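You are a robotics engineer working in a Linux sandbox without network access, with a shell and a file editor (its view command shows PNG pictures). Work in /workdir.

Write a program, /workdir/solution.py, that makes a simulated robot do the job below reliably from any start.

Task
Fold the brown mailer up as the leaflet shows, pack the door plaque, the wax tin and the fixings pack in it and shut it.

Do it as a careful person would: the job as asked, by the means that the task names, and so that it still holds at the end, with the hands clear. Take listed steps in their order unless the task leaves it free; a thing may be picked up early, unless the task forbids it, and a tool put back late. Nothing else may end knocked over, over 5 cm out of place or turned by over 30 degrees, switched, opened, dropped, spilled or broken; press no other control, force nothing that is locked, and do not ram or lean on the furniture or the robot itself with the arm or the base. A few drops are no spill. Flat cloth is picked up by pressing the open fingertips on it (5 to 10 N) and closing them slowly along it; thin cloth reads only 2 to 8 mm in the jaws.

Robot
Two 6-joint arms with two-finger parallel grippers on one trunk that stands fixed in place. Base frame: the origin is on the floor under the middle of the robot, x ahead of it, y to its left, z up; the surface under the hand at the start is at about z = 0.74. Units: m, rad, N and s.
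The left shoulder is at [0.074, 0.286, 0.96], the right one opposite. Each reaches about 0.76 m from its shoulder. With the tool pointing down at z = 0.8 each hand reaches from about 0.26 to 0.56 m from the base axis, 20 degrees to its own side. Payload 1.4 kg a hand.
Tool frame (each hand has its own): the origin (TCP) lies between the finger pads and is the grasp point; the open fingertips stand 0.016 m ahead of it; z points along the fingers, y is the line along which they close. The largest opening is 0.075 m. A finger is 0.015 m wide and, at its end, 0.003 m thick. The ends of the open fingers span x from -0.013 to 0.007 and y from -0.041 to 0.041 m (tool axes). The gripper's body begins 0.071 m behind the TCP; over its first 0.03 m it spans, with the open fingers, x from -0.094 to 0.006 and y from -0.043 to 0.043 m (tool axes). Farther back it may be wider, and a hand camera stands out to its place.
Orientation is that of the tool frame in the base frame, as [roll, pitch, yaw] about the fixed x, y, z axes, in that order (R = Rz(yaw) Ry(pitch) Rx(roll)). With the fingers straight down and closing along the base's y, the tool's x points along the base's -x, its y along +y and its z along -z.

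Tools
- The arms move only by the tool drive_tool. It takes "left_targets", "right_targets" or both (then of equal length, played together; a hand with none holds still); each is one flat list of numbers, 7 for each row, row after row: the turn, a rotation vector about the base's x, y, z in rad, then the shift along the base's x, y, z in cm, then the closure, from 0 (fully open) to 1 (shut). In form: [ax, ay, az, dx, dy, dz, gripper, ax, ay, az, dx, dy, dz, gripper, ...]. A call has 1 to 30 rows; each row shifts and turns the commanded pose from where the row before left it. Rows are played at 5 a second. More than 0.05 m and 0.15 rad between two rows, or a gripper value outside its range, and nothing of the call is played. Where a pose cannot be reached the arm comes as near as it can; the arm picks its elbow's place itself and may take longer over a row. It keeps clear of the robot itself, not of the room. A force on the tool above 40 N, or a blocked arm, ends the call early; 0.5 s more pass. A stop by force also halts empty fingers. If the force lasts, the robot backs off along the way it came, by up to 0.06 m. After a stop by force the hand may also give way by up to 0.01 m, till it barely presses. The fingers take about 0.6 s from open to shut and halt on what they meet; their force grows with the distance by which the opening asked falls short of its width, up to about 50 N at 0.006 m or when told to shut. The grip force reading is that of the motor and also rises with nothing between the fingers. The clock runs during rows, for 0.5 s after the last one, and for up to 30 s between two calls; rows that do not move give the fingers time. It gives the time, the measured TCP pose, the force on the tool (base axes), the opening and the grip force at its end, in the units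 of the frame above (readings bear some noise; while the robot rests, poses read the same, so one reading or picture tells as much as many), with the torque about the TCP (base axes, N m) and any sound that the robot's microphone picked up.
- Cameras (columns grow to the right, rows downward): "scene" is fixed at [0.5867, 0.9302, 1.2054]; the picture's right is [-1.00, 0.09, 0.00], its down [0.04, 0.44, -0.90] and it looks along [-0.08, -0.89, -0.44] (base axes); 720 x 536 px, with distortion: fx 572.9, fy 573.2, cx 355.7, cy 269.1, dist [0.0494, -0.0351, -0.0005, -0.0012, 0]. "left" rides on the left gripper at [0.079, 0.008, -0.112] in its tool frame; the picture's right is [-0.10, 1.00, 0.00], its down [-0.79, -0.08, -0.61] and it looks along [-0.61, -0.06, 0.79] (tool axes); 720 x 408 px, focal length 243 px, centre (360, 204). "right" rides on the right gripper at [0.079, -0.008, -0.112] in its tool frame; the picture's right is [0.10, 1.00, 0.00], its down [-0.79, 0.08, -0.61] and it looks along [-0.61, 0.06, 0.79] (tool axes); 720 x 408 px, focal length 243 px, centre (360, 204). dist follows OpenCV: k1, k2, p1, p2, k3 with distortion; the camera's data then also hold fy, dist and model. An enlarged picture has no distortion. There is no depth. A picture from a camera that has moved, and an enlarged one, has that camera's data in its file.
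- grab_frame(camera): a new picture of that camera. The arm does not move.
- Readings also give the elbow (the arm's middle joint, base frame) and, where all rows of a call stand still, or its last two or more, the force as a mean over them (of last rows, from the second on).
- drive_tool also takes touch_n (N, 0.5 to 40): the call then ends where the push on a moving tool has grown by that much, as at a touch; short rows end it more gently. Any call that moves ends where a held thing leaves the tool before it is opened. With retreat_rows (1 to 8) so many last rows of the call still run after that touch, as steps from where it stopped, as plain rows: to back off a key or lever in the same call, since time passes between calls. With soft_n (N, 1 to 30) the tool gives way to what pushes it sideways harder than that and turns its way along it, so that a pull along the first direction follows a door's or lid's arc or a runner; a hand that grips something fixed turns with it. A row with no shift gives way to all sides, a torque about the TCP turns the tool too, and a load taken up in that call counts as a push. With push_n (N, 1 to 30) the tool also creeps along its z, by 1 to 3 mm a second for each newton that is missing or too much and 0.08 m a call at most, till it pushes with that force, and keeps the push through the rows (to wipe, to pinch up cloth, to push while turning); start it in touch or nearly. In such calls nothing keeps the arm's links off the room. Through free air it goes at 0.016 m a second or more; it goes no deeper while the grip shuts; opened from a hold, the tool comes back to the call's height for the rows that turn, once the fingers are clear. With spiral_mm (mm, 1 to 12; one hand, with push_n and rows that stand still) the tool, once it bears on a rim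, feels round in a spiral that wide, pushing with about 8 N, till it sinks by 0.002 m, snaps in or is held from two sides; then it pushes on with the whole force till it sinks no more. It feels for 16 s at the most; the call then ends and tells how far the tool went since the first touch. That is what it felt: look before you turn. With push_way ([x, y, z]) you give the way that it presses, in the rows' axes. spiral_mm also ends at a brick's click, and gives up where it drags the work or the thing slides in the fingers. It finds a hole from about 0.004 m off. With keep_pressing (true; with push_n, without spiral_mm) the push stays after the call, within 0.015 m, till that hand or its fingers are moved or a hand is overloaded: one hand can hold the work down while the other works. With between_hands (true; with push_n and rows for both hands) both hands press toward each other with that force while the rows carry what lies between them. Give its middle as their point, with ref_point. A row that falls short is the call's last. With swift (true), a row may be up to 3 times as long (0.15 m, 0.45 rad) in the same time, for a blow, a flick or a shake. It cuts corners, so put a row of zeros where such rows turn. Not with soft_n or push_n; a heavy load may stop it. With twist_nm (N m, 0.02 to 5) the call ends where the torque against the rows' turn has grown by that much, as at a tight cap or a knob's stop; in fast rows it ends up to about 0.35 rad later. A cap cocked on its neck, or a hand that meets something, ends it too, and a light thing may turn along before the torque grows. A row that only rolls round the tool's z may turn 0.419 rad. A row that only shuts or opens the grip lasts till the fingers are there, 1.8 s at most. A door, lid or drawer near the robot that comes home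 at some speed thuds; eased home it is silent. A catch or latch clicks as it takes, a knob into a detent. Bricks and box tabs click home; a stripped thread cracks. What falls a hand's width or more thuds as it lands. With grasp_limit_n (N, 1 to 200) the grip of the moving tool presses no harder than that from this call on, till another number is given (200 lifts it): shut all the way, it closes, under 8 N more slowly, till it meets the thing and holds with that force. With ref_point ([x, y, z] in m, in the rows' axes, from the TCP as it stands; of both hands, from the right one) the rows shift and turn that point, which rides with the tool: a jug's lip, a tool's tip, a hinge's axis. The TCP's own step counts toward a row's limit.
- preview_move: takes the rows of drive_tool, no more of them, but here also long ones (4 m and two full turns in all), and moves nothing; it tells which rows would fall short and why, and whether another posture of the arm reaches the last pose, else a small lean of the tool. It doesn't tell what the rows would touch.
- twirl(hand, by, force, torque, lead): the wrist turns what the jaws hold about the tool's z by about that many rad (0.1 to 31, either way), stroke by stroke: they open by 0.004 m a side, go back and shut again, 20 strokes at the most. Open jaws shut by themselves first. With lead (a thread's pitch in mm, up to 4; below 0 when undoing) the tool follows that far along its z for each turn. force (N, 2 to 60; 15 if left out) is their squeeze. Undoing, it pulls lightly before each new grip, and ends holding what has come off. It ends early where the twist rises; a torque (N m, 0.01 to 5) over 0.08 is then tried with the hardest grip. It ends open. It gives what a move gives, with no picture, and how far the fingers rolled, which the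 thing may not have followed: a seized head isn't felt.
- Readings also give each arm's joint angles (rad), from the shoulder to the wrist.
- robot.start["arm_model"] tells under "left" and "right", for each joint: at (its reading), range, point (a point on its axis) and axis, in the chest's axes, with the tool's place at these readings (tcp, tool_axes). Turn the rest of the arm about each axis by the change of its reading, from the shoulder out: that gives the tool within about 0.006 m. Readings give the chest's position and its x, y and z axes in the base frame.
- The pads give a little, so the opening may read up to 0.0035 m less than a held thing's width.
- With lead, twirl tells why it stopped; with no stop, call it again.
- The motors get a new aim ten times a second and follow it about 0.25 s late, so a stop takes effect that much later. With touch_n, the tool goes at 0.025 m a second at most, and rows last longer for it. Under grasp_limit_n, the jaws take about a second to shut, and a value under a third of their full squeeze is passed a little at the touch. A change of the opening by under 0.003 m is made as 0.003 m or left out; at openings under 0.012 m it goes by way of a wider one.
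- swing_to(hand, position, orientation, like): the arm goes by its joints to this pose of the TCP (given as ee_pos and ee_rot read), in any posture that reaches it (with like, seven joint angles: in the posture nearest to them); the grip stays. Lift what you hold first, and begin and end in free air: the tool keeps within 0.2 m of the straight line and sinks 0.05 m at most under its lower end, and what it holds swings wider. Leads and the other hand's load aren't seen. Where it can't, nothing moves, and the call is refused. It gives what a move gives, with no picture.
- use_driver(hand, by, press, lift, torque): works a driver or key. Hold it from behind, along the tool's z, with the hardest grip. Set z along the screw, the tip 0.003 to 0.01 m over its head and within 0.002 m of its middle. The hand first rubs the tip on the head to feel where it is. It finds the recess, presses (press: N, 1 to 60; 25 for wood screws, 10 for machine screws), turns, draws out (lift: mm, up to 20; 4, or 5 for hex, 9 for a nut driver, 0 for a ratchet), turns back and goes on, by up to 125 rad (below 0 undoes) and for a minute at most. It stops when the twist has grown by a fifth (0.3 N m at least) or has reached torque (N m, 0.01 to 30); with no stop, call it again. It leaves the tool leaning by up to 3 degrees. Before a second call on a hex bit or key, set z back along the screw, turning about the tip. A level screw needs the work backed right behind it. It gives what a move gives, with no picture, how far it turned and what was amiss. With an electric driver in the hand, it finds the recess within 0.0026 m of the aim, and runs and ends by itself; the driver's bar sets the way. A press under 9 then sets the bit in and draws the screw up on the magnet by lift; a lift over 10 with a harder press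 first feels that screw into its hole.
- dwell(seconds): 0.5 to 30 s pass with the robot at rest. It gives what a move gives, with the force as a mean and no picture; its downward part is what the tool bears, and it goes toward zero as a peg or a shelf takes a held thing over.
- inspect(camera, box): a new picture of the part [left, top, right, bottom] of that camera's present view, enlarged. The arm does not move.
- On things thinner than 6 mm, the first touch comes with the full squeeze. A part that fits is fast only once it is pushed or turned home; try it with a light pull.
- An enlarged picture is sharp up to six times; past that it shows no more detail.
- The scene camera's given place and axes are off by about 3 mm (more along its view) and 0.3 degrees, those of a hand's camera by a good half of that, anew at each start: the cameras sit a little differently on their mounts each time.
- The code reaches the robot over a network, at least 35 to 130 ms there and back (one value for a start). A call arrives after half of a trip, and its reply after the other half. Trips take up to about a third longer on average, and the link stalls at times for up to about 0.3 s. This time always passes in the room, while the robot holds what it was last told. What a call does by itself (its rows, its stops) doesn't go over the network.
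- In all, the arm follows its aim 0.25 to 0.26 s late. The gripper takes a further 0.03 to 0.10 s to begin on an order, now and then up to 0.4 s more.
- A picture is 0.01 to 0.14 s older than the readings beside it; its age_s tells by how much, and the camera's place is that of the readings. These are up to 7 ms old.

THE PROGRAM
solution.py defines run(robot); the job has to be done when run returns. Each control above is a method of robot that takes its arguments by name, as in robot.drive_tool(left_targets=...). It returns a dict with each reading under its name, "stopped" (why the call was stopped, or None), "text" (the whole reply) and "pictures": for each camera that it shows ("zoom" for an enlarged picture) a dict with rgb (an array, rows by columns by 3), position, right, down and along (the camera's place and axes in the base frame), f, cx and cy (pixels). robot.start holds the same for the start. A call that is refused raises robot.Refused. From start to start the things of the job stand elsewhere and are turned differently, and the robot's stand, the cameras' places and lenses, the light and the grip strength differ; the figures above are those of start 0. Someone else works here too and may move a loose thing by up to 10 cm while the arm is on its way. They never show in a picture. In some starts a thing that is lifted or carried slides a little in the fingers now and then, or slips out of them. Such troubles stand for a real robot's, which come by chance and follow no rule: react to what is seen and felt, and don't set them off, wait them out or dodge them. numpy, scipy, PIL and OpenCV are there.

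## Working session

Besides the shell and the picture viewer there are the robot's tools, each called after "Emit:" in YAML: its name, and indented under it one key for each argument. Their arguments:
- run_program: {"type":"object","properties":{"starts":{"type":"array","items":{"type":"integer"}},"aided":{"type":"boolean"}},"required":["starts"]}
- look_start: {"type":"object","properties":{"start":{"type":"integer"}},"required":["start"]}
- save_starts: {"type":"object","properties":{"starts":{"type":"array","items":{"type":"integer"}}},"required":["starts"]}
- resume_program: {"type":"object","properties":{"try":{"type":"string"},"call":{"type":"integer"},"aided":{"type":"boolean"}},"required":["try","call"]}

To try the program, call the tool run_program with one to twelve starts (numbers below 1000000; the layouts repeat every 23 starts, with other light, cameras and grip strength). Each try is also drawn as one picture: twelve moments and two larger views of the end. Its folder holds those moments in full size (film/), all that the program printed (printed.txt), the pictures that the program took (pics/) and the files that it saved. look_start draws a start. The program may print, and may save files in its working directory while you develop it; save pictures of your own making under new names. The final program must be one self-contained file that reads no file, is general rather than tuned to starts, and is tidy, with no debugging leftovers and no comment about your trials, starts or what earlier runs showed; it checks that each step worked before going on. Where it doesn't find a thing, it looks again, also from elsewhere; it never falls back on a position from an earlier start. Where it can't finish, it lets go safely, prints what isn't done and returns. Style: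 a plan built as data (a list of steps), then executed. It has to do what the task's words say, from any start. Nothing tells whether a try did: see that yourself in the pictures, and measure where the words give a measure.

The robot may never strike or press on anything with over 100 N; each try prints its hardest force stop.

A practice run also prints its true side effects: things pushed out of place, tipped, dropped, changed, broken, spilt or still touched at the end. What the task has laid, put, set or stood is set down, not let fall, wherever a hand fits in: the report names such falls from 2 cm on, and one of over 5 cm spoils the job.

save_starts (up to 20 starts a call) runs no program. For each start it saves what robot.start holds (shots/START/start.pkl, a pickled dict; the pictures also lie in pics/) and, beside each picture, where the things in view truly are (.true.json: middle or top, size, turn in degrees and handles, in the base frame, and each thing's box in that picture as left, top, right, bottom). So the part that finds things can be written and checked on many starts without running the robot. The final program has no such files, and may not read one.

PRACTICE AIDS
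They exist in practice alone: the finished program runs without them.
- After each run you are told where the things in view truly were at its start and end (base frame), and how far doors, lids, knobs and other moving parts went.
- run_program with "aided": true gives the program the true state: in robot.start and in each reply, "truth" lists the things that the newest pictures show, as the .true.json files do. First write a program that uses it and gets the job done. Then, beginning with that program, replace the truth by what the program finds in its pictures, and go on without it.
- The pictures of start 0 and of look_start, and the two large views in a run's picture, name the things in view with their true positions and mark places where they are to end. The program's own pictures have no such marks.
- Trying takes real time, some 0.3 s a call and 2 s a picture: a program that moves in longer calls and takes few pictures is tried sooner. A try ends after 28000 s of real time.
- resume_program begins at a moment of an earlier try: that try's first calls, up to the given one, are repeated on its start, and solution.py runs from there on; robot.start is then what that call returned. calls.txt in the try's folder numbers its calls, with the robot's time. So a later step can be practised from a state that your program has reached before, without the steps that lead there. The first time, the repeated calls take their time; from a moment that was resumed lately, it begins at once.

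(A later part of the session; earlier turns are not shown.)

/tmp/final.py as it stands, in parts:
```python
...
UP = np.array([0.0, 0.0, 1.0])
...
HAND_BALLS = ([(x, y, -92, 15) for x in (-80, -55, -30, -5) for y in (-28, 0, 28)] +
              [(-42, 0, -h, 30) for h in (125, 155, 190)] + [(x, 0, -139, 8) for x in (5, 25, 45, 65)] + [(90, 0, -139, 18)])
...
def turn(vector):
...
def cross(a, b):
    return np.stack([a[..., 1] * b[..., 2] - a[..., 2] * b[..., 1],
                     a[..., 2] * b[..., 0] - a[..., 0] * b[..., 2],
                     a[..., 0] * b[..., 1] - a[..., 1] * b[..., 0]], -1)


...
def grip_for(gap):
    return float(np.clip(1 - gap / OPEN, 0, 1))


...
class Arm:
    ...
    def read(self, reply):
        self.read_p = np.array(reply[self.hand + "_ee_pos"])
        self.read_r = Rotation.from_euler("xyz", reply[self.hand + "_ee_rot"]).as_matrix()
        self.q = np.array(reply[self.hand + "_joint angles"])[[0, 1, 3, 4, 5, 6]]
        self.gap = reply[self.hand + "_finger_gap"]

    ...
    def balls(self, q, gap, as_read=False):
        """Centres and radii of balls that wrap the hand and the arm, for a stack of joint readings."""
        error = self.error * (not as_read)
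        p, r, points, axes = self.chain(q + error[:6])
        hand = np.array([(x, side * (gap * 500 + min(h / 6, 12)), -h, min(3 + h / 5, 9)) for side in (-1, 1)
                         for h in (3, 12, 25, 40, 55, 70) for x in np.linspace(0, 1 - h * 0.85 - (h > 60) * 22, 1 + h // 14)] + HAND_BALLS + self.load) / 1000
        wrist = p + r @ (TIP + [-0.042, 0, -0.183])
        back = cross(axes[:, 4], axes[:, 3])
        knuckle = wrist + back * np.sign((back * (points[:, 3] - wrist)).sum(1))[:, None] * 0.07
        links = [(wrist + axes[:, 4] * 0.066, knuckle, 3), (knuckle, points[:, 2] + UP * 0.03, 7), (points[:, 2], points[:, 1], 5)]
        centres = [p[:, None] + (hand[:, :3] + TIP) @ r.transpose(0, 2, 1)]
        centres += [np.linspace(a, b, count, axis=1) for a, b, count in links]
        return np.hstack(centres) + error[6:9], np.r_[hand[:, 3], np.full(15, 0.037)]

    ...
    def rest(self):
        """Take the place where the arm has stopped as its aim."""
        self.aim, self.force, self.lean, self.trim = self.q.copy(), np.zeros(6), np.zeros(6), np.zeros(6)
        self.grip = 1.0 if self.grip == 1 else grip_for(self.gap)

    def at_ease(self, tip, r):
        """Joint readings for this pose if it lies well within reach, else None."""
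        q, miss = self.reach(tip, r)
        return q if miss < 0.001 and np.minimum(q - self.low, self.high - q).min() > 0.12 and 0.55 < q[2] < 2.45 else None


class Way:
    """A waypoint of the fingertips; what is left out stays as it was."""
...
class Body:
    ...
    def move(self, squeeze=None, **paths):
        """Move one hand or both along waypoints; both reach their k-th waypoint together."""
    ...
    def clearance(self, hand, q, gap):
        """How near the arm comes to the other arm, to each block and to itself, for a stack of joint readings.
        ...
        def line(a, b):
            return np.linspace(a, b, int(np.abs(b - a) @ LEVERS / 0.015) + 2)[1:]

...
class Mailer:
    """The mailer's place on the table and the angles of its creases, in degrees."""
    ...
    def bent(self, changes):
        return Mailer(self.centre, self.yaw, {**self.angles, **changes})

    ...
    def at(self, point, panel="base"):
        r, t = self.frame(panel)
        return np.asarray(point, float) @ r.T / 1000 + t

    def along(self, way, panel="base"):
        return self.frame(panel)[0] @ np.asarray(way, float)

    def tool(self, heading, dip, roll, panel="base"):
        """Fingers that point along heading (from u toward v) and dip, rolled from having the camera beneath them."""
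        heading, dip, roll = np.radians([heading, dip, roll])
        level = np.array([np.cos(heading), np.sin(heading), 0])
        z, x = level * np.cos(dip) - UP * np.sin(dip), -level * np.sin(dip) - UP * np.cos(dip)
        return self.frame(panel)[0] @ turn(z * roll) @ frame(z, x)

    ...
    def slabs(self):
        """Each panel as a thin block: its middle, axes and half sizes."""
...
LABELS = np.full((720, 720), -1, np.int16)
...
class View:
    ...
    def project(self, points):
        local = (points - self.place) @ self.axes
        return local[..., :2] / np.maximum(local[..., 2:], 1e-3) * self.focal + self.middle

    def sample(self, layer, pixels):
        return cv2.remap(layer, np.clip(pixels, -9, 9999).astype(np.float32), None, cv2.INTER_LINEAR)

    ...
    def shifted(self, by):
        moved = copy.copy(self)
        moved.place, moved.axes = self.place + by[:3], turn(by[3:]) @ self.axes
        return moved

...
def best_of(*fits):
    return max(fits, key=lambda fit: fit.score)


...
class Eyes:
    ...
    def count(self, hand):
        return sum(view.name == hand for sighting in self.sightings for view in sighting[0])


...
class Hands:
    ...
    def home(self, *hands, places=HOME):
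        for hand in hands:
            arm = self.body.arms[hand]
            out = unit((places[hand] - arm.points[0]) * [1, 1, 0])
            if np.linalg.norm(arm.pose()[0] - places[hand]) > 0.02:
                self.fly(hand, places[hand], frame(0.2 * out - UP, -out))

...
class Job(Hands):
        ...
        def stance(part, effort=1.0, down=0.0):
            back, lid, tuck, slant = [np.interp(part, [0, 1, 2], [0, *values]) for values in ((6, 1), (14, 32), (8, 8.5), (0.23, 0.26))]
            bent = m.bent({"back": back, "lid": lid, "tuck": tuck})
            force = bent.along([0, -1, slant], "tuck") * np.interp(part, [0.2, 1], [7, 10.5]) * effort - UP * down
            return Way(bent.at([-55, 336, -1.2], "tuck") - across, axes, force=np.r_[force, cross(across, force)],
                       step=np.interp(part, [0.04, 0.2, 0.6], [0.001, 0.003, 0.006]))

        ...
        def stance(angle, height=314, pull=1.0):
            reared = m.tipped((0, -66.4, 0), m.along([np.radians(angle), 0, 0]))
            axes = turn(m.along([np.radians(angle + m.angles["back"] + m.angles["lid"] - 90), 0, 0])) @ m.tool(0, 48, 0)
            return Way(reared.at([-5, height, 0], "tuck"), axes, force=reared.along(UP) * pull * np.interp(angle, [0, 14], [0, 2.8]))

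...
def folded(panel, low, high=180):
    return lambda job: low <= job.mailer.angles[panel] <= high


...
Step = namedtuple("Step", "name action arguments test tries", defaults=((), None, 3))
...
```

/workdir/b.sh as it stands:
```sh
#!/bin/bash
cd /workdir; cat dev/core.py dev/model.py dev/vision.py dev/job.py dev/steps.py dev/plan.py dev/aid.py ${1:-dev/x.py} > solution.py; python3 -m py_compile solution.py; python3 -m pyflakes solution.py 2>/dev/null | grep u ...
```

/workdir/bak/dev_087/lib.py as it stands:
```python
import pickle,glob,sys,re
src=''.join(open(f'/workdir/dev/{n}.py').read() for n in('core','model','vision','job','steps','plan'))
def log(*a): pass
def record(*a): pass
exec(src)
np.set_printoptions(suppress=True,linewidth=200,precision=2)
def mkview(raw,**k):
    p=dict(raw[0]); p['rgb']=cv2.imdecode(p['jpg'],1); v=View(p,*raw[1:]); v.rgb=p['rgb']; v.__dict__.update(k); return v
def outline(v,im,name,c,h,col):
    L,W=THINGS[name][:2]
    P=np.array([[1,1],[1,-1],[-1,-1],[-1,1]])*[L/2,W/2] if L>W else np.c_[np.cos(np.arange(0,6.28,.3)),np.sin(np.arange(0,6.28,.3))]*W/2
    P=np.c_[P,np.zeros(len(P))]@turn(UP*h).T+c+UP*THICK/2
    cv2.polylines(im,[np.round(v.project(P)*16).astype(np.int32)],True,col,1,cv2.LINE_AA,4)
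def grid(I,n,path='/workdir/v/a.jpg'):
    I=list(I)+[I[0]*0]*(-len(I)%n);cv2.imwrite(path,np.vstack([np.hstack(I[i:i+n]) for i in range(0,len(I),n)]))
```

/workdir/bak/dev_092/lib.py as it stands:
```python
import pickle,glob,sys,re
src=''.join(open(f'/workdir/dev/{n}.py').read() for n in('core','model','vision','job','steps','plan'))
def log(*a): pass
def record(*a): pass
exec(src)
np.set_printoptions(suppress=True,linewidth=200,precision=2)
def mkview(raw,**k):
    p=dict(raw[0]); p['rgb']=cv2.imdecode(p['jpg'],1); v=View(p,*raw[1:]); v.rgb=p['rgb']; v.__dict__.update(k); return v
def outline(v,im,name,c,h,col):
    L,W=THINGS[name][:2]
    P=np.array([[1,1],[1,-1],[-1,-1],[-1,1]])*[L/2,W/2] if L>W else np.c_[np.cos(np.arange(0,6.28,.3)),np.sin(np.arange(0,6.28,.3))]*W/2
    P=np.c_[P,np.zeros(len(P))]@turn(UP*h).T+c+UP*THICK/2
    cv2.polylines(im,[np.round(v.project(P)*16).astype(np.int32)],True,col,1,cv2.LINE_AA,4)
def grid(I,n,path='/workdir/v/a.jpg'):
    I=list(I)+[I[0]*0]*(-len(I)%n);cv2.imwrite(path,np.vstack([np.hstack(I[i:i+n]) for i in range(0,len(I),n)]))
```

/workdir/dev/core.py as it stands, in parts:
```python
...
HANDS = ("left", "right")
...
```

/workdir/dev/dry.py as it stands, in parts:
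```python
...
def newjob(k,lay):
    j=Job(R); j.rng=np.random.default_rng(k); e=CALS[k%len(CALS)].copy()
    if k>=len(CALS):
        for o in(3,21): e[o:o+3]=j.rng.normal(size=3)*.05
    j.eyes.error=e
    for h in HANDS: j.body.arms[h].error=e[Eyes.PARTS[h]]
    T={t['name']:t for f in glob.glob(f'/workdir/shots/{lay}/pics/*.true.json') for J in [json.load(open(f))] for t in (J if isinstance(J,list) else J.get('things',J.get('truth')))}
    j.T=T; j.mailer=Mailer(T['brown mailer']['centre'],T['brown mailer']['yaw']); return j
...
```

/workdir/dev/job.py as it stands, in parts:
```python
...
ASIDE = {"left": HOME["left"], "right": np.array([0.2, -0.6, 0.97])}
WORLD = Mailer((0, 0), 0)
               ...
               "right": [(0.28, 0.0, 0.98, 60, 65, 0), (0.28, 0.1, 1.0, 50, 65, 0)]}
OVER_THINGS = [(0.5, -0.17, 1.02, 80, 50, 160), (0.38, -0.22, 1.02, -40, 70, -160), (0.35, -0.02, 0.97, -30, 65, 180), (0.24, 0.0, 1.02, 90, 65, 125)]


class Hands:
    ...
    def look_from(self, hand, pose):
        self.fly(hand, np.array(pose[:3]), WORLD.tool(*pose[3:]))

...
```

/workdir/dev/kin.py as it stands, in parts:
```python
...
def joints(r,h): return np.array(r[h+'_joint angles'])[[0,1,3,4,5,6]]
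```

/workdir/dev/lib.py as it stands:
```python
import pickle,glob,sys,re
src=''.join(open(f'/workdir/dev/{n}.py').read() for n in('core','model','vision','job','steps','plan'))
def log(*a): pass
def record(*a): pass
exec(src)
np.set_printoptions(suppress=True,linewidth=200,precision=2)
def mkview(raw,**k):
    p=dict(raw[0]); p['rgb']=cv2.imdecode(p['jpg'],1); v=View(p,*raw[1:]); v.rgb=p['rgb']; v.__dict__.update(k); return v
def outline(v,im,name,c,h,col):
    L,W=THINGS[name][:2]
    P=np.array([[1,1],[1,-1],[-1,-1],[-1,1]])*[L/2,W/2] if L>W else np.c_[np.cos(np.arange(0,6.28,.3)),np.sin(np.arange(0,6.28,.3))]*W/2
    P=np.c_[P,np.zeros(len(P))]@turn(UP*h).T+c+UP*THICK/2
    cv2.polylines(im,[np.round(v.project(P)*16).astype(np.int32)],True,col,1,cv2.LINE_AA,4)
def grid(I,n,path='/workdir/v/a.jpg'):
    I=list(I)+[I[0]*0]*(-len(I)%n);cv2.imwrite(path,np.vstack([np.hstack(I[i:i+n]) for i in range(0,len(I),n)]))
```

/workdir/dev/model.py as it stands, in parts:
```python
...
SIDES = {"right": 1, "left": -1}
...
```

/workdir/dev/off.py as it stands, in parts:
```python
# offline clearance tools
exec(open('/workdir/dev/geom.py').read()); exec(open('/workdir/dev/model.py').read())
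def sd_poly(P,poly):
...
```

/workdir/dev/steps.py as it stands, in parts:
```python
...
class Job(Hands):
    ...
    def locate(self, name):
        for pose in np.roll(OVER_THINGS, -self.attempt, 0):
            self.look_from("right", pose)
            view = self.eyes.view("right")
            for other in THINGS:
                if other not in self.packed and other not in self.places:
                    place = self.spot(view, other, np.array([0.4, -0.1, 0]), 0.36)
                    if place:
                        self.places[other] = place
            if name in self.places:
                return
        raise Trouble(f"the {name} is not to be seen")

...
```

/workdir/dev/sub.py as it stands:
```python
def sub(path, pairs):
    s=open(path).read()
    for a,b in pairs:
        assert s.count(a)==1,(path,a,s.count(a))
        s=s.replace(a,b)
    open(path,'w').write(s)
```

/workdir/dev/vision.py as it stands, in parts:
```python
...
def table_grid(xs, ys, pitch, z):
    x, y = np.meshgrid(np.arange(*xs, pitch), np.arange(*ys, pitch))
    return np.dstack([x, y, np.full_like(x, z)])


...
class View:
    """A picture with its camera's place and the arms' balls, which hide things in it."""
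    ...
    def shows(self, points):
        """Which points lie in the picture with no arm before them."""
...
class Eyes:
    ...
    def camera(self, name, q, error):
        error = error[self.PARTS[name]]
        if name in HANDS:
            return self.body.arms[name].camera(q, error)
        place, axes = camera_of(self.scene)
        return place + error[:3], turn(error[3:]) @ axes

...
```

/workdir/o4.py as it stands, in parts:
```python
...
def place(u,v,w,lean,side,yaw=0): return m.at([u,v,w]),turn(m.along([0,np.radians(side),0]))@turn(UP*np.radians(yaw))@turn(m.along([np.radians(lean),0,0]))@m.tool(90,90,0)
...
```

View /workdir/v/a.jpg

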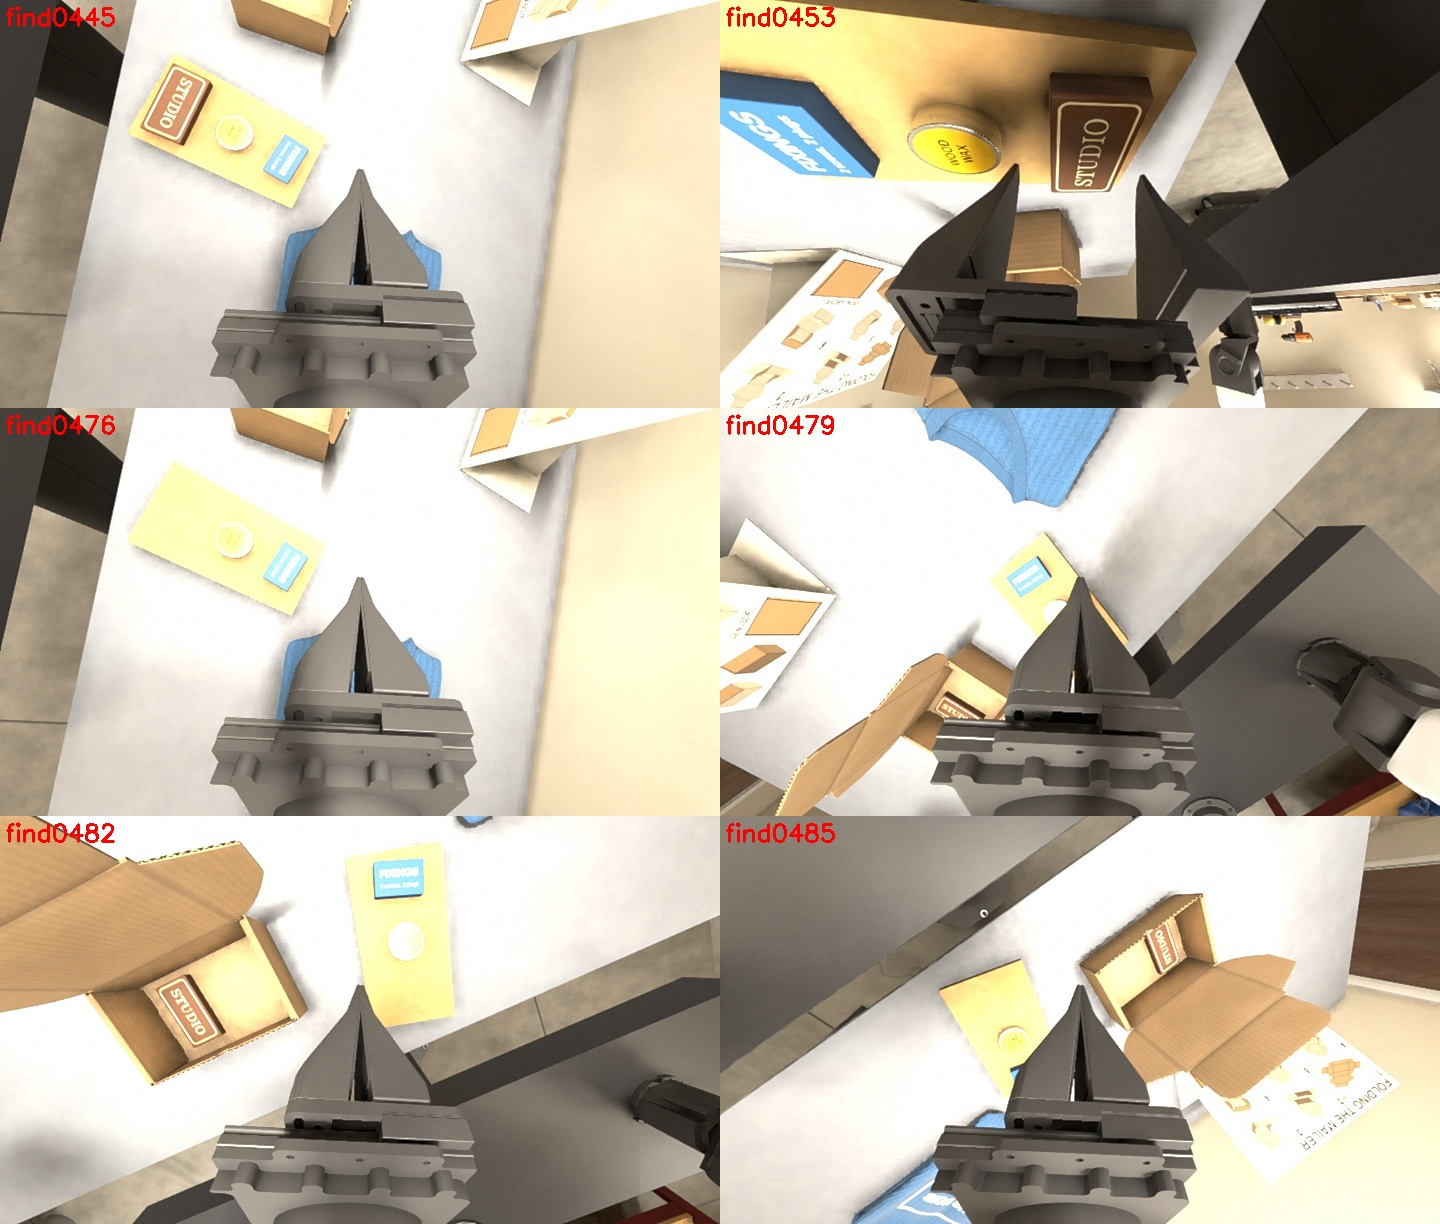

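```bash
cd /workdir && cat > /tmp/m.py <<'E'
__name__='x'
exec(open('/workdir/dev/dry.py').read())
import itertools
js=[]
for k in range(3):
    j=newjob(k,k); CUR[:]='',{}
    j.known=dict(j.known,front=88,back=88,**{f'{s} {p}':v for s in SIDES for p,v in(('outer',89),('top',81),('inner',99),('front ear',90),('back ear',90))})
    j.mailer=Mailer((.40,.175),-90,j.known); j.home(*HANDS); j.home('right',places=ASIDE); j.body.obstacles=j.mailer.slabs(); js.append(j)
P=table_grid((.22,.58),(-.36,0.0),.02,.77).reshape(-1,3); res=[]
def ev(j,pose):
    a=j.body.arms['left']; q=a.at_ease(np.array(pose[:3]),WORLD.tool(*pose[3:]))
    if q is None: return -1,0
    c=j.body.clearance('left',q[None],0).min()
    B=[a.balls(q[None],0),j.body.arms['right'].balls(j.body.arms['right'].q[None],0)]
    v=View.__new__(View); v.place,v.axes=a.camera(q); v.focal,v.middle,v.size=243,np.array([360,204]),np.array([720,408])
    C=np.hstack([c_ for c_,_ in B])[0]; r=np.concatenate([r for _,r in B]); ap=np.linalg.norm(C-v.place,axis=1)>.05; v.balls=C[ap]-v.place,r[ap]+.003
    d=np.linalg.norm(P-v.place,axis=1); steep=(v.place[2]-.77)/d
    return (v.shows(P)*np.clip(steep/.7,0,1)*np.clip(.42/d,0,1)).mean(),c
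for pose in itertools.product((.28,.36),(-.14,-.08,0.),(.97,1.04),(-100,-70,-40),(25,40,55,70),(0,90,-90,150,-150,180)):
    s,c=ev(js[0],pose)
    if s>0 and c>.035: res.append((s,pose))
for s,p in sorted(res)[-10:]: print(p,np.round([ev(j,p) for j in js],2).tolist())
E
time python3 /tmp/m.py
```

```text
(0.28, -0.08, 1.04, -100, 25, -90) [[0.85, 0.07], [0.85, 0.07], [0.85, 0.07]]
(0.36, -0.08, 1.04, -40, 25, 90) [[0.85, 0.07], [0.85, 0.08], [0.85, 0.07]]
(0.28, -0.14, 1.04, -70, 40, -90) [[0.86, 0.07], [0.86, 0.07], [0.86, 0.07]]
(0.28, -0.14, 0.97, -70, 40, -90) [[0.86, 0.07], [0.86, 0.07], [0.86, 0.07]]
(0.36, -0.08, 1.04, -40, 40, 90) [[0.86, 0.07], [0.86, 0.07], [0.86, 0.07]]
(0.28, -0.14, 1.04, -70, 55, -90) [[0.86, 0.07], [0.86, 0.07], [0.86, 0.07]]
(0.28, -0.08, 1.04, -100, 40, -90) [[0.87, 0.07], [0.87, 0.07], [0.87, 0.07]]
(0.28, -0.14, 1.04, -100, 55, -90) [[0.88, 0.05], [0.88, 0.05], [0.88, 0.05]]
(0.28, -0.14, 0.97, -100, 40, -90) [[0.9, 0.06], [0.9, 0.06], [0.91, 0.06]]
(0.28, -0.14, 1.04, -100, 40, -90) [[0.9, 0.06], [0.9, 0.06], [0.9, 0.06]]
real	0m9.122s
user	0m9.130s
sys	0m0.074s
```

```bash
cd /workdir && python3 - <<'E'
exec(open('dev/sub.py').read())
sub('dev/job.py',[('''OVER_THINGS = [(0.5, -0.17, 1.02, 80, 50, 160), (0.38, -0.22, 1.02, -40, 70, -160), (0.35, -0.02, 0.97, -30, 65, 180), (0.24, 0.0, 1.02, 90, 65, 125)]
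''','''OVER_THINGS = [("right", (0.5, -0.17, 1.02, 80, 50, 160)), ("right", (0.38, -0.22, 1.02, -40, 70, -160)),
               ("right", (0.35, -0.02, 0.97, -30, 65, 180)), ("right", (0.24, 0.0, 1.02, 90, 65, 125)),
               ("left", (0.28, -0.14, 1.04, -100, 40, -90))]
''')])
sub('dev/steps.py',[('''        for pose in np.roll(OVER_THINGS, -self.attempt, 0):
            self.look_from("right", pose)
            view = self.eyes.view("right")
''','''        """Look over the table from one place after another till the thing shows; note the others on the way."""
        for hand, pose in OVER_THINGS[self.attempt:] + OVER_THINGS[:self.attempt]:
            self.home(HANDS[hand == "left"], places=ASIDE)
            self.look_from(hand, pose)
            view = self.eyes.view(hand)
''')])
E
./b.sh; grep "SAVED" runs/097_start209/log.txt | tail -2; sed -n 1,3p runs/097_start209/calls.txt
```

```text
SAVED 433
SAVED 468
1 2.6 s drive_tool
2 3.4 s swing_to
3 5.2 s drive_tool
```

Emit:
resume_program:
  try: "097_start209"
  call: 468
  aided: true

```text
start 209: the program ran to its end; ended at 1216 s after 186 calls; force stops 0; side effects: none; picture: runs/098_start209/film.png
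truly, at the start (base frame, m): brown mailer middle [0.346, 0.243, 0.741], turned -84.0 degrees; door plaque middle [0.288, -0.084, 0.765], turned -102.0 degrees; brown mailer inside top [0.35, 0.243, 0.743], turned -84.0 degrees; wax tin middle [0.365, -0.105, 0.765], turned -105.0 degrees; fixings pack middle [0.442, -0.126, 0.765], turned -110.0 degrees; brown mailer front wall middle [0.244, 0.232, 0.741], turned to 0.0 degrees (shut 90.0, open 0.0); brown mailer right outer wall middle [0.361, 0.099, 0.741], turned to 0.0 degrees (shut 90.0, open 0.0); brown mailer back wall middle [0.448, 0.254, 0.741], turned to -0.0 degrees (shut 90.0, open 0.0); brown mailer right front ear middle [0.259, 0.098, 0.741], turned to -0.0 degrees (shut 90.0, open 0.0); brown mailer right wall top middle [0.366, 0.059, 0.741], turned to 0.0 degrees (shut 90.0, open 0.0); brown mailer right back ear middle [0.461, 0.12, 0.741], turned to 0.0 degrees (shut 90.0, open 0.0); brown mailer left outer wall middle [0.33, 0.387, 0.741], turned to 0.0 degrees (shut 90.0, open 0.0); brown mailer right inner wall middle [0.37, 0.02, 0.741], turned to 0.0 degrees (shut 90.0, open 0.0); brown mailer left front ear middle [0.23, 0.366, 0.741], turned to -0.0 degrees (shut 90.0, open 0.0); brown mailer left back ear middle [0.432, 0.388, 0.741], turned to 0.0 degrees (shut 90.0, open 0.0); brown mailer left wall top middle [0.326, 0.427, 0.741], turned to 0.0 degrees (shut 90.0, open 0.0)
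truly, at the end (base frame, m): brown mailer middle [0.377, 0.138, 0.741], turned -96.0 degrees; order board middle [0.365, -0.105, 0.748], turned -105.0 degrees; brown mailer left wall top middle [0.388, 0.242, 0.815], turned to 80.5 degrees (shut 90.0, open 0.0); brown mailer right wall top middle [0.366, 0.033, 0.815], turned to 83.6 degrees (shut 90.0, open 0.0); brown mailer left outer wall middle [0.389, 0.245, 0.778], turned to 89.7 degrees (shut 90.0, open 0.0); brown mailer left inner wall middle [0.388, 0.238, 0.78], turned to 98.8 degrees (shut 90.0, open 0.0); brown mailer right outer wall middle [0.365, 0.03, 0.778], turned to 89.7 degrees (shut 90.0, open 0.0); brown mailer right front ear middle [0.329, 0.037, 0.777], turned to 89.6 degrees (shut 90.0, open 0.0); brown mailer right inner wall middle [0.366, 0.037, 0.779], turned to 95.8 degrees (shut 90.0, open 0.0); brown mailer right lid wing middle [0.367, 0.042, 0.785], turned to 91.5 degrees (shut 90.0, open 0.0); brown mailer lid middle [0.377, 0.138, 0.812], turned to 91.0 degrees (shut 90.0, open 0.0); blue t-shirt middle [0.61, -0.407, 0.751], its own corners (two of the hem, then the upper outer ends) [[0.565, -0.249, 0.749], [0.657, -0.249, 0.75], [0.71, -0.352, 0.75], [0.509, -0.352, 0.75]], the middle of its top edge [0.61, -0.224, 0.742], 29% lying open; brown mailer front wall middle [0.31, 0.145, 0.778], turned to 89.3 degrees (shut 90.0, open 0.0); brown mailer tuck flap middle [0.313, 0.145, 0.777], turned to 88.7 degrees (shut 90.0, open 0.0); brown mailer back wall middle [0.442, 0.13, 0.778], turned to 91.0 degrees (shut 90.0, open 0.0)
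truly, parts that move: brown mailer front wall turns from 90 (shut) to 0 (open) degrees: 0 at the start, 0 to 134.1 on the way, 89.3 at the end; brown mailer right outer wall turns from 90 (shut) to 0 (open) degrees: 0 at the start, 0 to 90.2 on the way, 89.7 at the end; brown mailer back wall turns from 90 (shut) to 0 (open) degrees: -0 at the start, -0 to 152 on the way, 91 at the end; brown mailer right front ear turns from 90 (shut) to 0 (open) degrees: -0 at the start, -0 to 146.8 on the way, 89.6 at the end; brown mailer right wall top turns from 90 (shut) to 0 (open) degrees: 0 at the start, 0 to 98.2 on the way, 83.6 at the end; brown mailer right back ear turns from 90 (shut) to 0 (open) degrees: 0 at the start, -47.5 to 148.2 on the way, 89.6 at the end; brown mailer left outer wall turns from 90 (shut) to 0 (open) degrees: 0 at the start, 0 to 90.3 on the way, 89.7 at the end; brown mailer right inner wall turns from 90 (shut) to 0 (open) degrees: 0 at the start, 0 to 106.2 on the way, 95.8 at the end
The mailer is folded, packed and shut.
```

```bash
cd /workdir && cp -r dev bak/dev_098 && sed -n 1,45p runs/098_start209/log.txt | cut -c1-150; cat b.sh dev/final.py dev/head.txt dev/x.py; python3 dev/final.py; wc -l solution.py; awk 'length>150{print FILENAME":"NR": "length}' solution.py
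```

```text
FROM 097_start209/state468.pkl
== pack the wax tin 
   see#473 0.72 s164/203 l24/33 r63/102  err [1,0] -0.4 
   thing#476 wax tin 0.17 [572,-148,765] err [207,-43,0] -75
   thing#479 wax tin 0.17 [371,-161,765] err [6,-56,0] -75
   thing#482 wax tin 0.19 [321,-8,765] err [-44,97,0] -75
   thing#485 wax tin 0.15 [383,31,765] err [18,136,0] -75
   thing#490 wax tin 0.98 [367,-105,765] err [2,0,0] -75
grasp wax tin right 0 28 2.0 [0.6 0.4 2.3 0.  1.8 0.6]
   thing#500 wax tin 0.81 [367,-106,765] err [2,-1,0] -75
#501 t959 board R[282,-38,20] e[1,-1,1] F[0,-1,5] gap72.0/0N | front=89 back=89 RT=84 RI=96 | 403,175,-90.0  
#503 t963 grasp R[283,-38,21] e[1,-2,0] F[0,0,1] gap49.0/15N | front=89 back=89 RT=84 RI=96 | 403,175,-90.0  
#506 t968 over R[-2,5,113] e[-6,1,1] F[3,-2,-2] gap49.0/16N | front=89 back=89 lid=-6 tuck=1 RT=84 RI=96 | 403,175,-90.3  
      door plaque  [-49,3,10] -90 tilt 0
      wax tin  [-2,5,119] -14 tilt 13
overhang 0.76 -1.4
#513 t977 down R[5,5,4] e[1,-1,-1] F[2,-3,6] gap49.0/16N | front=89 back=89 RT=84 RI=96 | 403,175,-90.3  
      door plaque  [-49,3,10] -90 tilt 0
      wax tin  [6,8,11] -15 tilt 2
   thing#515 wax tin 1.00 [412,168,751] err [1,-1,0] -75
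#515 t980 free R[2,4,100] e[-1,0,0] F[-2,1,0] gap58.0/0N | front=89 back=89 lid=-6 RT=84 RI=96 | 403,175,-90.3  
      door plaque  [-56,3,10] 268 tilt 0
      wax tin  [6,8,10] -15 tilt 0
SAVED 515
== pack the fixings pack 
   see#520 0.70 s161/213 l24/33 r65/103  err [0,1] -0.4 
grasp fixings pack right 70 28 -4.0 [ 0.4  0.5  2.   0.2  1.2 -0.8]
   thing#525 fixings pack 0.79 [441,-127,765] err [-1,-1,0] 0
#526 t995 board R[303,34,21] e[0,-4,1] F[2,-1,6] gap63.8/0N | back=89 RT=84 RI=96 | 403,175,-90.0  
#528 t998 grasp R[302,34,22] e[0,-3,0] F[0,0,-1] gap41.5/10N | back=89 RT=84 RI=96 | 403,175,-90.0  
#531 t1006 over R[62,3,111] e[1,-1,-1] F[3,0,0] gap41.5/9N | front=89 back=89 lid=-6 tuck=1 RT=84 RI=96 | 403,175,-90.0  
      door plaque  [-56,3,10] 268 tilt 0
      wax tin  [6,8,10] -15 tilt 0
      fixings pack  [63,8,114] 269 tilt 5
overhang 0.73 -2.0
#538 t1015 down R[64,4,6] e[3,-2,1] F[-1,0,9] gap41.8/10N | front=89 back=89 lid=-6 RT=84 RI=96 | 403,175,-90.0  
      door plaque  [-56,3,10] 269 tilt 0
      wax tin  [7,8,10] -15 tilt 0
      fixings pack  [64,10,12] 269 tilt 5
   thing#540 fixings pack 0.83 [409,108,751] err [-4,-1,0] 0
#540 t1018 free R[59,4,97] e[0,0,-3] F[-3,2,1] gap49.5/0N | front=89 back=89 lid=-6 tuck=1 RT=84 RI=96 | 402,173,-89.0  
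      door plaque  [-56,4,10] 268 tilt 0
      wax tin  [5,8,10] -15 tilt 0
      fixings pack  [64,10,10] 269 tilt 0
SAVED 540
#!/bin/bash
cd /workdir; cat dev/core.py dev/model.py dev/vision.py dev/job.py dev/steps.py dev/plan.py dev/aid.py ${1:-dev/x.py} > solution.py; python3 -m py_compile solution.py; python3 -m pyflakes solution.py 2>/dev/null | grep undefined
import re,ast,sys
src=''.join(open(f'/workdir/dev/{n}.py').read() for n in('core','model','vision','job','steps','plan'))
out=[]
for l in src.split('\n'):
    if re.match(r'\s*(self\.note\(|self\.saw\(|self\.found\(|log\(|job\.passed\(|pickle\.dump\(|(self|body)\.worst = |self\.felt = )',l): continue
    out.append(l)
s='\n'.join(out)
for a,b in [('q, miss = arm.solve(tip + (to_tip - tip) * t, turn(spin * t) @ r, q)','q = arm.solve(tip + (to_tip - tip) * t, turn(spin * t) @ r, q)[0]'),
            ('goal, miss = arm.reach(tip, axes)','goal = arm.reach(tip, axes)[0]')]:
    assert s.count(a)==1,a; s=s.replace(a,b)
s=open('/workdir/dev/head.txt').read()+s.rstrip('\n')+'\n\n\ndef run(robot):\n    execute(Job(robot), PLAN)\n'
open(sys.argv[1] if len(sys.argv)>1 else '/workdir/solution.py','w').write(s)
t=ast.parse(s)
import builtins,collections
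use=collections.Counter([n.id for n in ast.walk(t) if isinstance(n,ast.Name) and isinstance(n.ctx,ast.Load)]+[n.attr for n in ast.walk(t) if isinstance(n,ast.Attribute) and isinstance(n.ctx,ast.Load)])
defs=[n.name for n in ast.walk(t) if isinstance(n,(ast.FunctionDef,ast.ClassDef))]+[n.id for n in ast.walk(t) if isinstance(n,ast.Name) and isinstance(n.ctx,ast.Store)]+[n.attr for n in ast.walk(t) if isinstance(n,ast.Attribute) and isinstance(n.ctx,ast.Store)]+[(a.asname or a.name) for n in ast.walk(t) if isinstance(n,(ast.Import,ast.ImportFrom)) for a in n.names]
args=[n.arg for n in ast.walk(t) if isinstance(n,ast.arg)]+[n.name for n in ast.walk(t) if isinstance(n,ast.ExceptHandler)]
print('unused',sorted({d for d in defs if not use[d]}))
print('undefined',sorted({n.id for n in ast.walk(t) if isinstance(n,ast.Name) and n.id not in defs+args and not hasattr(builtins,n.id)}))
for f in ast.walk(t):
    if isinstance(f,ast.FunctionDef):
        L={n.id for n in ast.walk(f) if isinstance(n,ast.Name) and isinstance(n.ctx,ast.Load)}
        U={n.id for n in ast.walk(f) if isinstance(n,ast.Name) and isinstance(n.ctx,ast.Store)}|{a.arg for a in f.args.args}
        if U-L-{'_','self'}: print('local unused',f.name,U-L-{'_','self'})
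print(len(s.split('\n')),'lines; longest',max(map(len,s.split('\n'))),'; >150:',sum(len(l)>150 for l in s.split('\n')))
"""Fold the brown mailer, pack the door plaque, the wax tin and the fixings pack in it, and shut it.

PLAN, at the end of this file, lists the steps, each with the test that it has to pass. Before it come, in this order:
the arms (kinematics, friction, ways through free air), the mailer as panels and creases, the cameras (which fit that
model to the pictures and so also measure the arms' errors), what the steps share, and the steps themselves.
"""
def run(robot):
    j=begin(robot); execute(j,PLAN[j.next:])
unused ['_', '__init__', 'run']
undefined []
local unused axes {'angle'}
1750 lines; longest 174 ; >150: 15
1749 solution.py
solution.py:130: 158
solution.py:614: 152
solution.py:639: 156
solution.py:707: 151
solution.py:730: 166
solution.py:870: 168
solution.py:957: 151
solution.py:1395: 164
solution.py:1460: 169
solution.py:1490: 174
solution.py:1564: 152
solution.py:1571: 166
solution.py:1636: 159
solution.py:1639: 151
solution.py:1646: 163
```

```bash
cd /workdir && awk 'length>140{print NR": "$0}' solution.py; cat dev/model.py; grep -n -i "truth\|pickle\|open(\|debug\|TODO\|start [0-9]" solution.py
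```

```text
130:                          for h in (3, 12, 25, 40, 55, 70) for x in np.linspace(0, 1 - h * 0.85 - (h > 60) * 22, 1 + h // 14)] + HAND_BALLS + self.load) / 1000
525:                     found.append((index, [*point, 0], unit([b[1] - a[1], a[0] - b[0], 0]), bool(parent) and abs(point @ way - crease) < 0.1))
614:         hidden = ((part[..., 0] > 0) & (part[..., 0] < 1) & (LABELS[pierced[..., 1], pierced[..., 0]] == panels) & (panels != EDGE_PANEL[which])).any(0)
639:     hinges = [(m.along([way[1], -way[0], 0], parent), m.at([*np.multiply(way, crease), 0], parent)) for parent, way, crease, _ in list(PANELS.values())[1:]]
707:         return [self.m.bent({hinge: self.m.angles[hinge] + by}) for hinge in sorted(hinges, key=self.misfit.get)[-1:] for by in (-45, -22, 22, 45, 68)]
715:         return [self.given[k].shifted(by) for k, by in zip(chosen, shifts.reshape(-1, 6))], covariance * np.outer(self.scale[own], self.scale[own])
730:                        {name: guesses[0].angles[name] if doubts[name] < 1 else angle + random.normal() * doubts[name] * wide / 2 for name, angle in m.angles.items()})
738:     card = sum(view.shows(grid.reshape(-1, 3)).reshape(grid.shape[:2]) * np.clip(view.sample(view.warmth, view.project(grid)) / 0.1 - 2.8, -1, 1)
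870:         self.sightings.append(([SimpleNamespace(name=v.name, q=v.q, place=v.place, axes=v.axes) for v in views], whiten, whiten @ np.vstack([v.change for v in views])))
940:         mishaps = mishaps or [{name: before.angles[name] * (1 - part) + changes[name] * part for name in changes} for part in (0, 0.5) if worked]
957:                 fit = best_of(fit, *(Fit(Mailer(fit.m.centre, fit.m.yaw, guess.bent(angles).angles), views, doubts) for angles in [changes, *mishaps]))
1194:         body.move(left=[stance(1, 0.6), rest, Way(rest.tip + out * 0.02, frame(-UP + 0.1 * out, axes[:, 0])), Way(rest.tip + out * 0.02 + UP * 0.03)])
1362:             return Way(m.bent({"back": angle}).at([-50, height, -14], "tuck"), m.tool(78, np.interp(angle, [55, 95], [56, 68]), 0), step=0.02)
1395:         body.move(**{side: [self.astride(side, *way) for way in ((87, 70, None, 3), (86, 50, None, 3), (86, 30, None, 1), (95, 29, grip_for(0.032)))]}, squeeze=200)
1460:             if joints is not None and self.body.clearance(hand, joints[None], width + 0.022)[0, 3:].min() > 0.008 and arm.at_ease(centre + UP * 0.045, axes) is not None:
1490:         body.move(**{hand: [Way(np.r_[centre[:2], centre[2] + 0.022], axes, step=0.006), Way(low + UP * 0.006, step=0.007), Way(low, step=0.003), Way(force=-UP * 2), Way()]})
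1564:             return Way(m.at([sign * (97 + out), 139.5 + height, ahead], "lid") - across, axes, grip_for(gap), np.r_[force, cross(across, force)], 0.009)
1571:         for angle, radius, height, give in ((0, 50, 58, 0), (20, 50, 58, 8), (45, 50, 58, 11), (70, 50, 58, 11), (90, 47, 62, 6), (115, 48, 66, 0), (135, 55, 70, 0)):
1573:             ways += [stance(radius * c + 3 * s, radius * s - 3 * c + give, height, np.array([-s, c]) * 160 / radius * min(1, angle / 20)), Way()]
1626:             return Way(near + across * gap / 2 + m.along([0, 0.002, 0]), axes, grip_for(gap), bent.along([0, -push, push / 4], "lid"), 0.008)
1636:             return Way(bent.at([0, 226, -2], "lid") - across * gap / 2, axes, grip_for(gap), np.r_[force, cross(across * gap / 2, force) * (along < 4)], 0.008)
1639:         folding = [pinching(*way) for way in ((lid, tuck, 80), (18, 78, 83, 3), (28, 96, 84, 5), (37, 110, 80, 7), (45, 120, 73, 8), (54, 120, 66, 8))]
1646:             folding = [stroking(*way) for way in ((lid, tuck, 58), (lid, 72, 54, 2), (52, 90, 49, 3), (50, 105, 45, 4), (50, 118, 42, 4), (56, 118, 42, 5, 0.055))]
1698:     Step("fold the right front ear in", Job.fold_ear, ("right", "front", (180, 29, -50), (195, 28, -58), 142), folded("right front ear", 76)),


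# The blank in millimetres: u along its length, v toward the lid, w up from the middle of the card.
# Each panel has its parent, the direction in which it leaves its crease, the crease's place and its outline.
def mirrored(half):
    return half + [(-u, v) for u, v in reversed(half) if u]


PANELS = {
    "base": (None, None, 0, mirrored([(108.4, -66.4), (108.4, 66.4)])),
    "front": ("base", (0, -1), 66.4, mirrored([(0, -128.5), (6, -130.3), (10, -134.5), (11, -139.5),
                                               (104.9, -139.5), (104.9, -66.4)])),
    "back": ("base", (0, 1), 66.4, mirrored([(104.9, 66.4), (104.9, 139.5)])),
    "lid": ("back", (0, 1), 139.5, mirrored([(97, 139.5), (97, 269)])),
    "tuck": ("lid", (0, 1), 269, mirrored([(92.5, 269), (92.5, 316), (90, 326), (83, 333), (73, 336)])),
}
EAR = [(104.9, 69.5), (163, 69.5), (167.5, 74), (167.5, 122), (142, 135), (104.9, 137.5)]
WING = [(97, 141), (110, 144), (120, 149), (131, 158), (140, 168), (151, 181), (161.5, 197), (161.5, 240), (97, 263)]
INNER = [(188.2, -64), (259.5, -61), (259.5, -47), (263, -45), (263, -26), (259.5, -24),
         (259.5, 24), (263, 26), (263, 45), (259.5, 47), (259.5, 61), (188.2, 64)]
SIDES = {"right": 1, "left": -1}
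for side, sign in SIDES.items():
    for name, parent, crease, outline in (
            ("front ear", "front", 104.9, [(u, -v) for u, v in reversed(EAR)]),
            ("back ear", "back", 104.9, EAR),
            ("wing", "lid", 97, WING),
            ("outer", "base", 108.4, [(108.4, -68), (181.3, -68), (181.3, 68), (108.4, 68)]),
            ("top", side + " outer", 181.3, [(181.3, -64), (188.2, -64), (188.2, 64), (181.3, 64)]),
            ("inner", side + " top", 188.2, INNER)):
        PANELS[f"{side} {name}"] = (parent, (sign, 0), crease, [(sign * u, v) for u, v in outline[::sign]])
HALF_CARD = 1.5
BOARD, THICK = TABLE + 0.017, 0.016
# Length and width (m), the place along the mailer (mm), the hand's sideways lean there, and the score that counts as seen.
Thing = namedtuple("Thing", "length width place lean plain")
THINGS = {"door plaque": Thing(0.100, 0.050, -57, 12, 0.42), "wax tin": Thing(0.050, 0.050, 4, 4, 0.5),
          "fixings pack": Thing(0.065, 0.042, 62, -8, 0.57)}


class Mailer:
    """The mailer's place on the table and the angles of its creases, in degrees."""

    def __init__(self, centre, yaw, angles=None):
        self.centre, self.yaw = np.array([centre[0], centre[1], TABLE + HALF_CARD / 1000]), yaw
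        self.angles = dict.fromkeys(PANELS, 0.0) if angles is None else angles
        self.axes = turn(UP * np.radians(yaw))
        self.frames = {}

    def bent(self, changes):
        return Mailer(self.centre, self.yaw, {**self.angles, **changes})

    def tipped(self, pivot, spin):
        """The mailer turned as a whole about a point of its base."""
        copy, pivot = self.bent({}), self.at(pivot)
        copy.axes, copy.centre = turn(spin) @ self.axes, pivot + turn(spin) @ (self.centre - pivot)
        return copy

    def frame(self, panel):
        """The turn and shift that take a point of the flat blank to where it is on this panel."""
        if panel not in self.frames:
            parent, way, crease, _ = PANELS[panel]
            r, t = self.axes, self.centre
            if parent:
                r, t = self.frame(parent)
                fold = turn(np.array([way[1], -way[0], 0]) * np.radians(self.angles[panel]))
                pivot = np.array([way[0], way[1], 0]) * crease / 1000
                r, t = r @ fold, t + r @ (pivot - fold @ pivot)
            self.frames[panel] = r, t
        return self.frames[panel]

    def at(self, point, panel="base"):
        r, t = self.frame(panel)
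        return np.asarray(point, float) @ r.T / 1000 + t

    def along(self, way, panel="base"):
        return self.frame(panel)[0] @ np.asarray(way, float)

    def tool(self, heading, dip, roll, panel="base"):
        """Fingers that point along heading (from u toward v) and dip, rolled from having the camera beneath them."""
        heading, dip, roll = np.radians([heading, dip, roll])
        level = np.array([np.cos(heading), np.sin(heading), 0])
        z, x = level * np.cos(dip) - UP * np.sin(dip), -level * np.sin(dip) - UP * np.cos(dip)
        return self.frame(panel)[0] @ turn(z * roll) @ frame(z, x)

    def corners(self):
        return np.vstack([self.at([[u, v, 0] for u, v in outline], panel) for panel, (_, _, _, outline) in PANELS.items()])

    def slabs(self):
        """Each panel as a thin block: its middle, axes and half sizes."""
        blocks = []
        for panel, (_, _, _, outline) in PANELS.items():
            low, high = np.min(outline, 0), np.max(outline, 0)
            blocks.append((self.at([*(low + high) / 2, 0], panel), self.frame(panel)[0], np.r_[(high - low) / 2, HALF_CARD] / 1000))
        return blocks
```

```bash
cd /workdir && cp solution.py /tmp/before.py && python3 - <<'E'
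import glob
files={n:open(f'dev/{n}.py').read() for n in('core','model','vision','job','steps','plan')}
# (text that ends the first part, text that starts the second, opening text under whose end the continuation is aligned)
W=[('1 + h // 14)] +',' HAND_BALLS','hand = np.array('),
('b[0], 0]),',' bool(parent)','found.append(('),
('(part[..., 0] < 1) &',' (LABELS','hidden = ('),
('0], parent))',' for parent, way, crease, _ in list','hinges = ['),
('+ by})',' for hinge in sorted','return ['),
('* wide / 2',' for name, angle in m.angles','                       {'),
('grid.shape[:2]) *',' np.clip(view.sample(view.warmth, view.project(grid))','card = sum('),
('for v in views],',' whiten, whiten @','self.sightings.append(('),
('for name in changes}',' for part in (0, 0.5)','mishaps or ['),
('views, doubts)',' for angles in [changes','best_of(fit, *('),
('axes[:, 0])),',' Way(rest.tip + out * 0.02 + UP','body.move(left=['),
('"tuck"),',' m.tool(78,','return Way('),
('(86, 50, None, 3),',' (86, 30','for way in ('),
('Way(low + UP * 0.006, step=0.007),',' Way(low, step','{hand: ['),
('"lid") - across, axes, grip_for(gap),',' np.r_[force, cross(across, force)], 0.009','return Way('),
('(70, 50, 58, 11),',' (90, 47','give in ('),
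('3 * c + give, height,',' np.array([-s, c])','[stance('),
('0.002, 0]), axes, grip_for(gap),',' bent.along([0, -push','return Way('),
('across * gap / 2, axes, grip_for(gap),',' np.r_[force, cross(across * gap / 2, force) *','return Way('),
('(28, 96, 84, 5),',' (37, 110','for way in ('),
('(52, 90, 49, 3),',' (50, 105','for way in ('),
('(195, 28, -58), 142),',' folded("right front ear"','Step('),
]
for a,b,o in W:
    hit=[n for n,s in files.items() if a+b in s]; assert len(hit)==1 and files[hit[0]].count(a+b)==1,(a,b,hit)
    s=files[hit[0]]; i=s.index(a+b); ls=s.rfind('\n',0,i)+1; line=s[ls:s.index('\n',i)]
    if o in line: ind=line.index(o)+len(o)
    else: p=s[s.rfind('\n',0,ls-1)+1:ls]; ind=p.index(o)+len(o)
    files[hit[0]]=s[:i]+a+'\n'+' '*ind+b.lstrip()+s[i+len(a+b):]
def rep(n,a,b): assert files[n].count(a)==1,a; files[n]=files[n].replace(a,b)
rep('vision','''        return [self.given[k].shifted(by) for k, by in zip(chosen, shifts.reshape(-1, 6))], covariance * np.outer(self.scale[own], self.scale[own])''',
'''        return ([self.given[k].shifted(by) for k, by in zip(chosen, shifts.reshape(-1, 6))],
                covariance * np.outer(self.scale[own], self.scale[own]))''')
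rep('steps','''            if joints is not None and self.body.clearance(hand, joints[None], width + 0.022)[0, 3:].min() > 0.008 and arm.at_ease(centre + UP * 0.045, axes) is not None:''',
'''            if (joints is not None and self.body.clearance(hand, joints[None], width + 0.022)[0, 3:].min() > 0.008
                    and arm.at_ease(centre + UP * 0.045, axes) is not None):''')
for n,s in files.items(): open(f'dev/{n}.py','w').write(s)
E
python3 dev/final.py && python3 -c "
import ast
print('same AST',ast.dump(ast.parse(open('/tmp/before.py').read()))==ast.dump(ast.parse(open('/workdir/solution.py').read())))"
python3 - <<'E'
exec(open('/workdir/dev/sub.py').read())
sub('/workdir/dev/model.py',[('''        copy, pivot = self.bent({}), self.at(pivot)
        copy.axes, copy.centre = turn(spin) @ self.axes, pivot + turn(spin) @ (self.centre - pivot)
        return copy
''','''        moved, pivot = self.bent({}), self.at(pivot)
        moved.axes, moved.centre = turn(spin) @ self.axes, pivot + turn(spin) @ (self.centre - pivot)
        return moved
''')])
E
python3 dev/final.py; tail -62 solution.py; cp solution.py bak/final_099.py
```

```text
unused ['_', '__init__', 'run']
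undefined []
local unused axes {'angle'}
1774 lines; longest 140 ; >150: 0
same AST True
unused ['_', '__init__', 'run']
undefined []
local unused axes {'angle'}
1774 lines; longest 140 ; >150: 0
    Step("bend the lid off the table", Job.raise_lid, (), lid_off_table, 6),
    Step("raise the back wall", Job.stand_back, (), folded("back", 32)),
    Step("fold the back wall up", Job.fold_back, (), folded("back", 80)),
    Step("crease the front wall", Job.crease_front, ((0.425, 0.23),), folded("front", 12)),
    Step("fold the front wall up", Job.fold_front, (), folded("front", 66)),
    Step("turn the mailer", Job.slide, (("left", -70, 77), [(0.39, 0.31, -40), EAR_PLACE], (0, 0.05, 0.03)), lies_at(*EAR_PLACE)),
    Step("fold the left back ear in", Job.fold_ear, ("left", "back", (20, 45, 230), (22, 50, 215), 138), folded("left back ear", 76)),
    Step("fold the left front ear in", Job.fold_ear, ("left", "front", (28, 25, -65), (14, 35, -85), 127), folded("left front ear", 76)),
    Step("fold the right back ear in", Job.fold_ear, ("right", "back", (181, 30, -66), (166, 37, -52), 143), folded("right back ear", 76)),
    Step("fold the right front ear in", Job.fold_ear, ("right", "front", (180, 29, -50), (195, 28, -58), 142),
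         folded("right front ear", 76)),
    Step("make room on the right", Job.slide, (BY_LEFT, [FAR_PLACE]), lies_at(*FAR_PLACE)),
    Step("raise the right side wall", Job.raise_side, ("right", BY_LEFT), folded("right outer", 28)),
    Step("bring the mailer to the middle", Job.slide, (BY_LEFT, [BOX_PLACE], (0, 0.15, 0.04)), lies_at(*BOX_PLACE)),
    Step("raise the left side wall", Job.raise_side, ("left", BY_RIGHT), folded("left outer", 28)),
    Step("draw the back wall upright", Job.right_back, (BY_RIGHT,), folded("back", 83)),
    Step("roll the left inner wall down", Job.roll_side, ("left", BY_RIGHT), None, 2),
    Step("roll the right inner wall down", Job.roll_side, ("right",), None, 2),
    *[Step(f"pack the {name}", Job.pack, (name,), packed(name), 5) for name in THINGS],
    Step("set the box straight", Job.slide, (BY_RIGHT, [(0.39, 0.145, -88)]), lies_at(0.39, 0.145, -88)),
    Step("fold the left wing", Job.fold_wing, ("left", BY_RIGHT), folded("left wing", 78), 4),
    Step("fold the right wing", Job.fold_wing, ("right", BY_LEFT_LOW), folded("right wing", 78), 4),
    Step("fold the tuck", Job.crease_tuck, (BY_LEFT_LOW,), folded("tuck", 45)),
    Step("turn the box", Job.slide, (BY_LEFT_LOW, [SHUT_PLACE], (0, 0, 0.005)), lies_at(*SHUT_PLACE)),
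    Step("shut the lid", Job.shut_lid, (), folded("lid", 86), 4),
    Step("take the hands clear", Job.home, HANDS),
]


def carry_out(job, step):
    """Try a step till it is done. After trouble the hands go clear, and the mailer is looked at before they go on."""
    shaken = False
    for job.attempt in range(step.tries):
        try:
            if shaken and job.mailer:
                job.look()
                if step.test and step.test(job):
                    return True
            shaken = False
            step.action(job, *step.arguments)
            if not step.test or step.test(job):
                return True
        except (Trouble, np.linalg.LinAlgError, cv2.error) as trouble:
            print(f"Trouble while trying to {step.name}: {trouble}")
            job.withdraw()
            shaken = True
    return False


def execute(job, steps):
    for k, step in enumerate(steps):
        if not carry_out(job, step):
            with suppress(Trouble):
                job.put_back()
            job.withdraw()
            print("Not done: " + "; ".join(later.name for later in steps[k:]))
            return
    print("The mailer is folded, packed and shut.")


def run(robot):
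    execute(Job(robot), PLAN)
```

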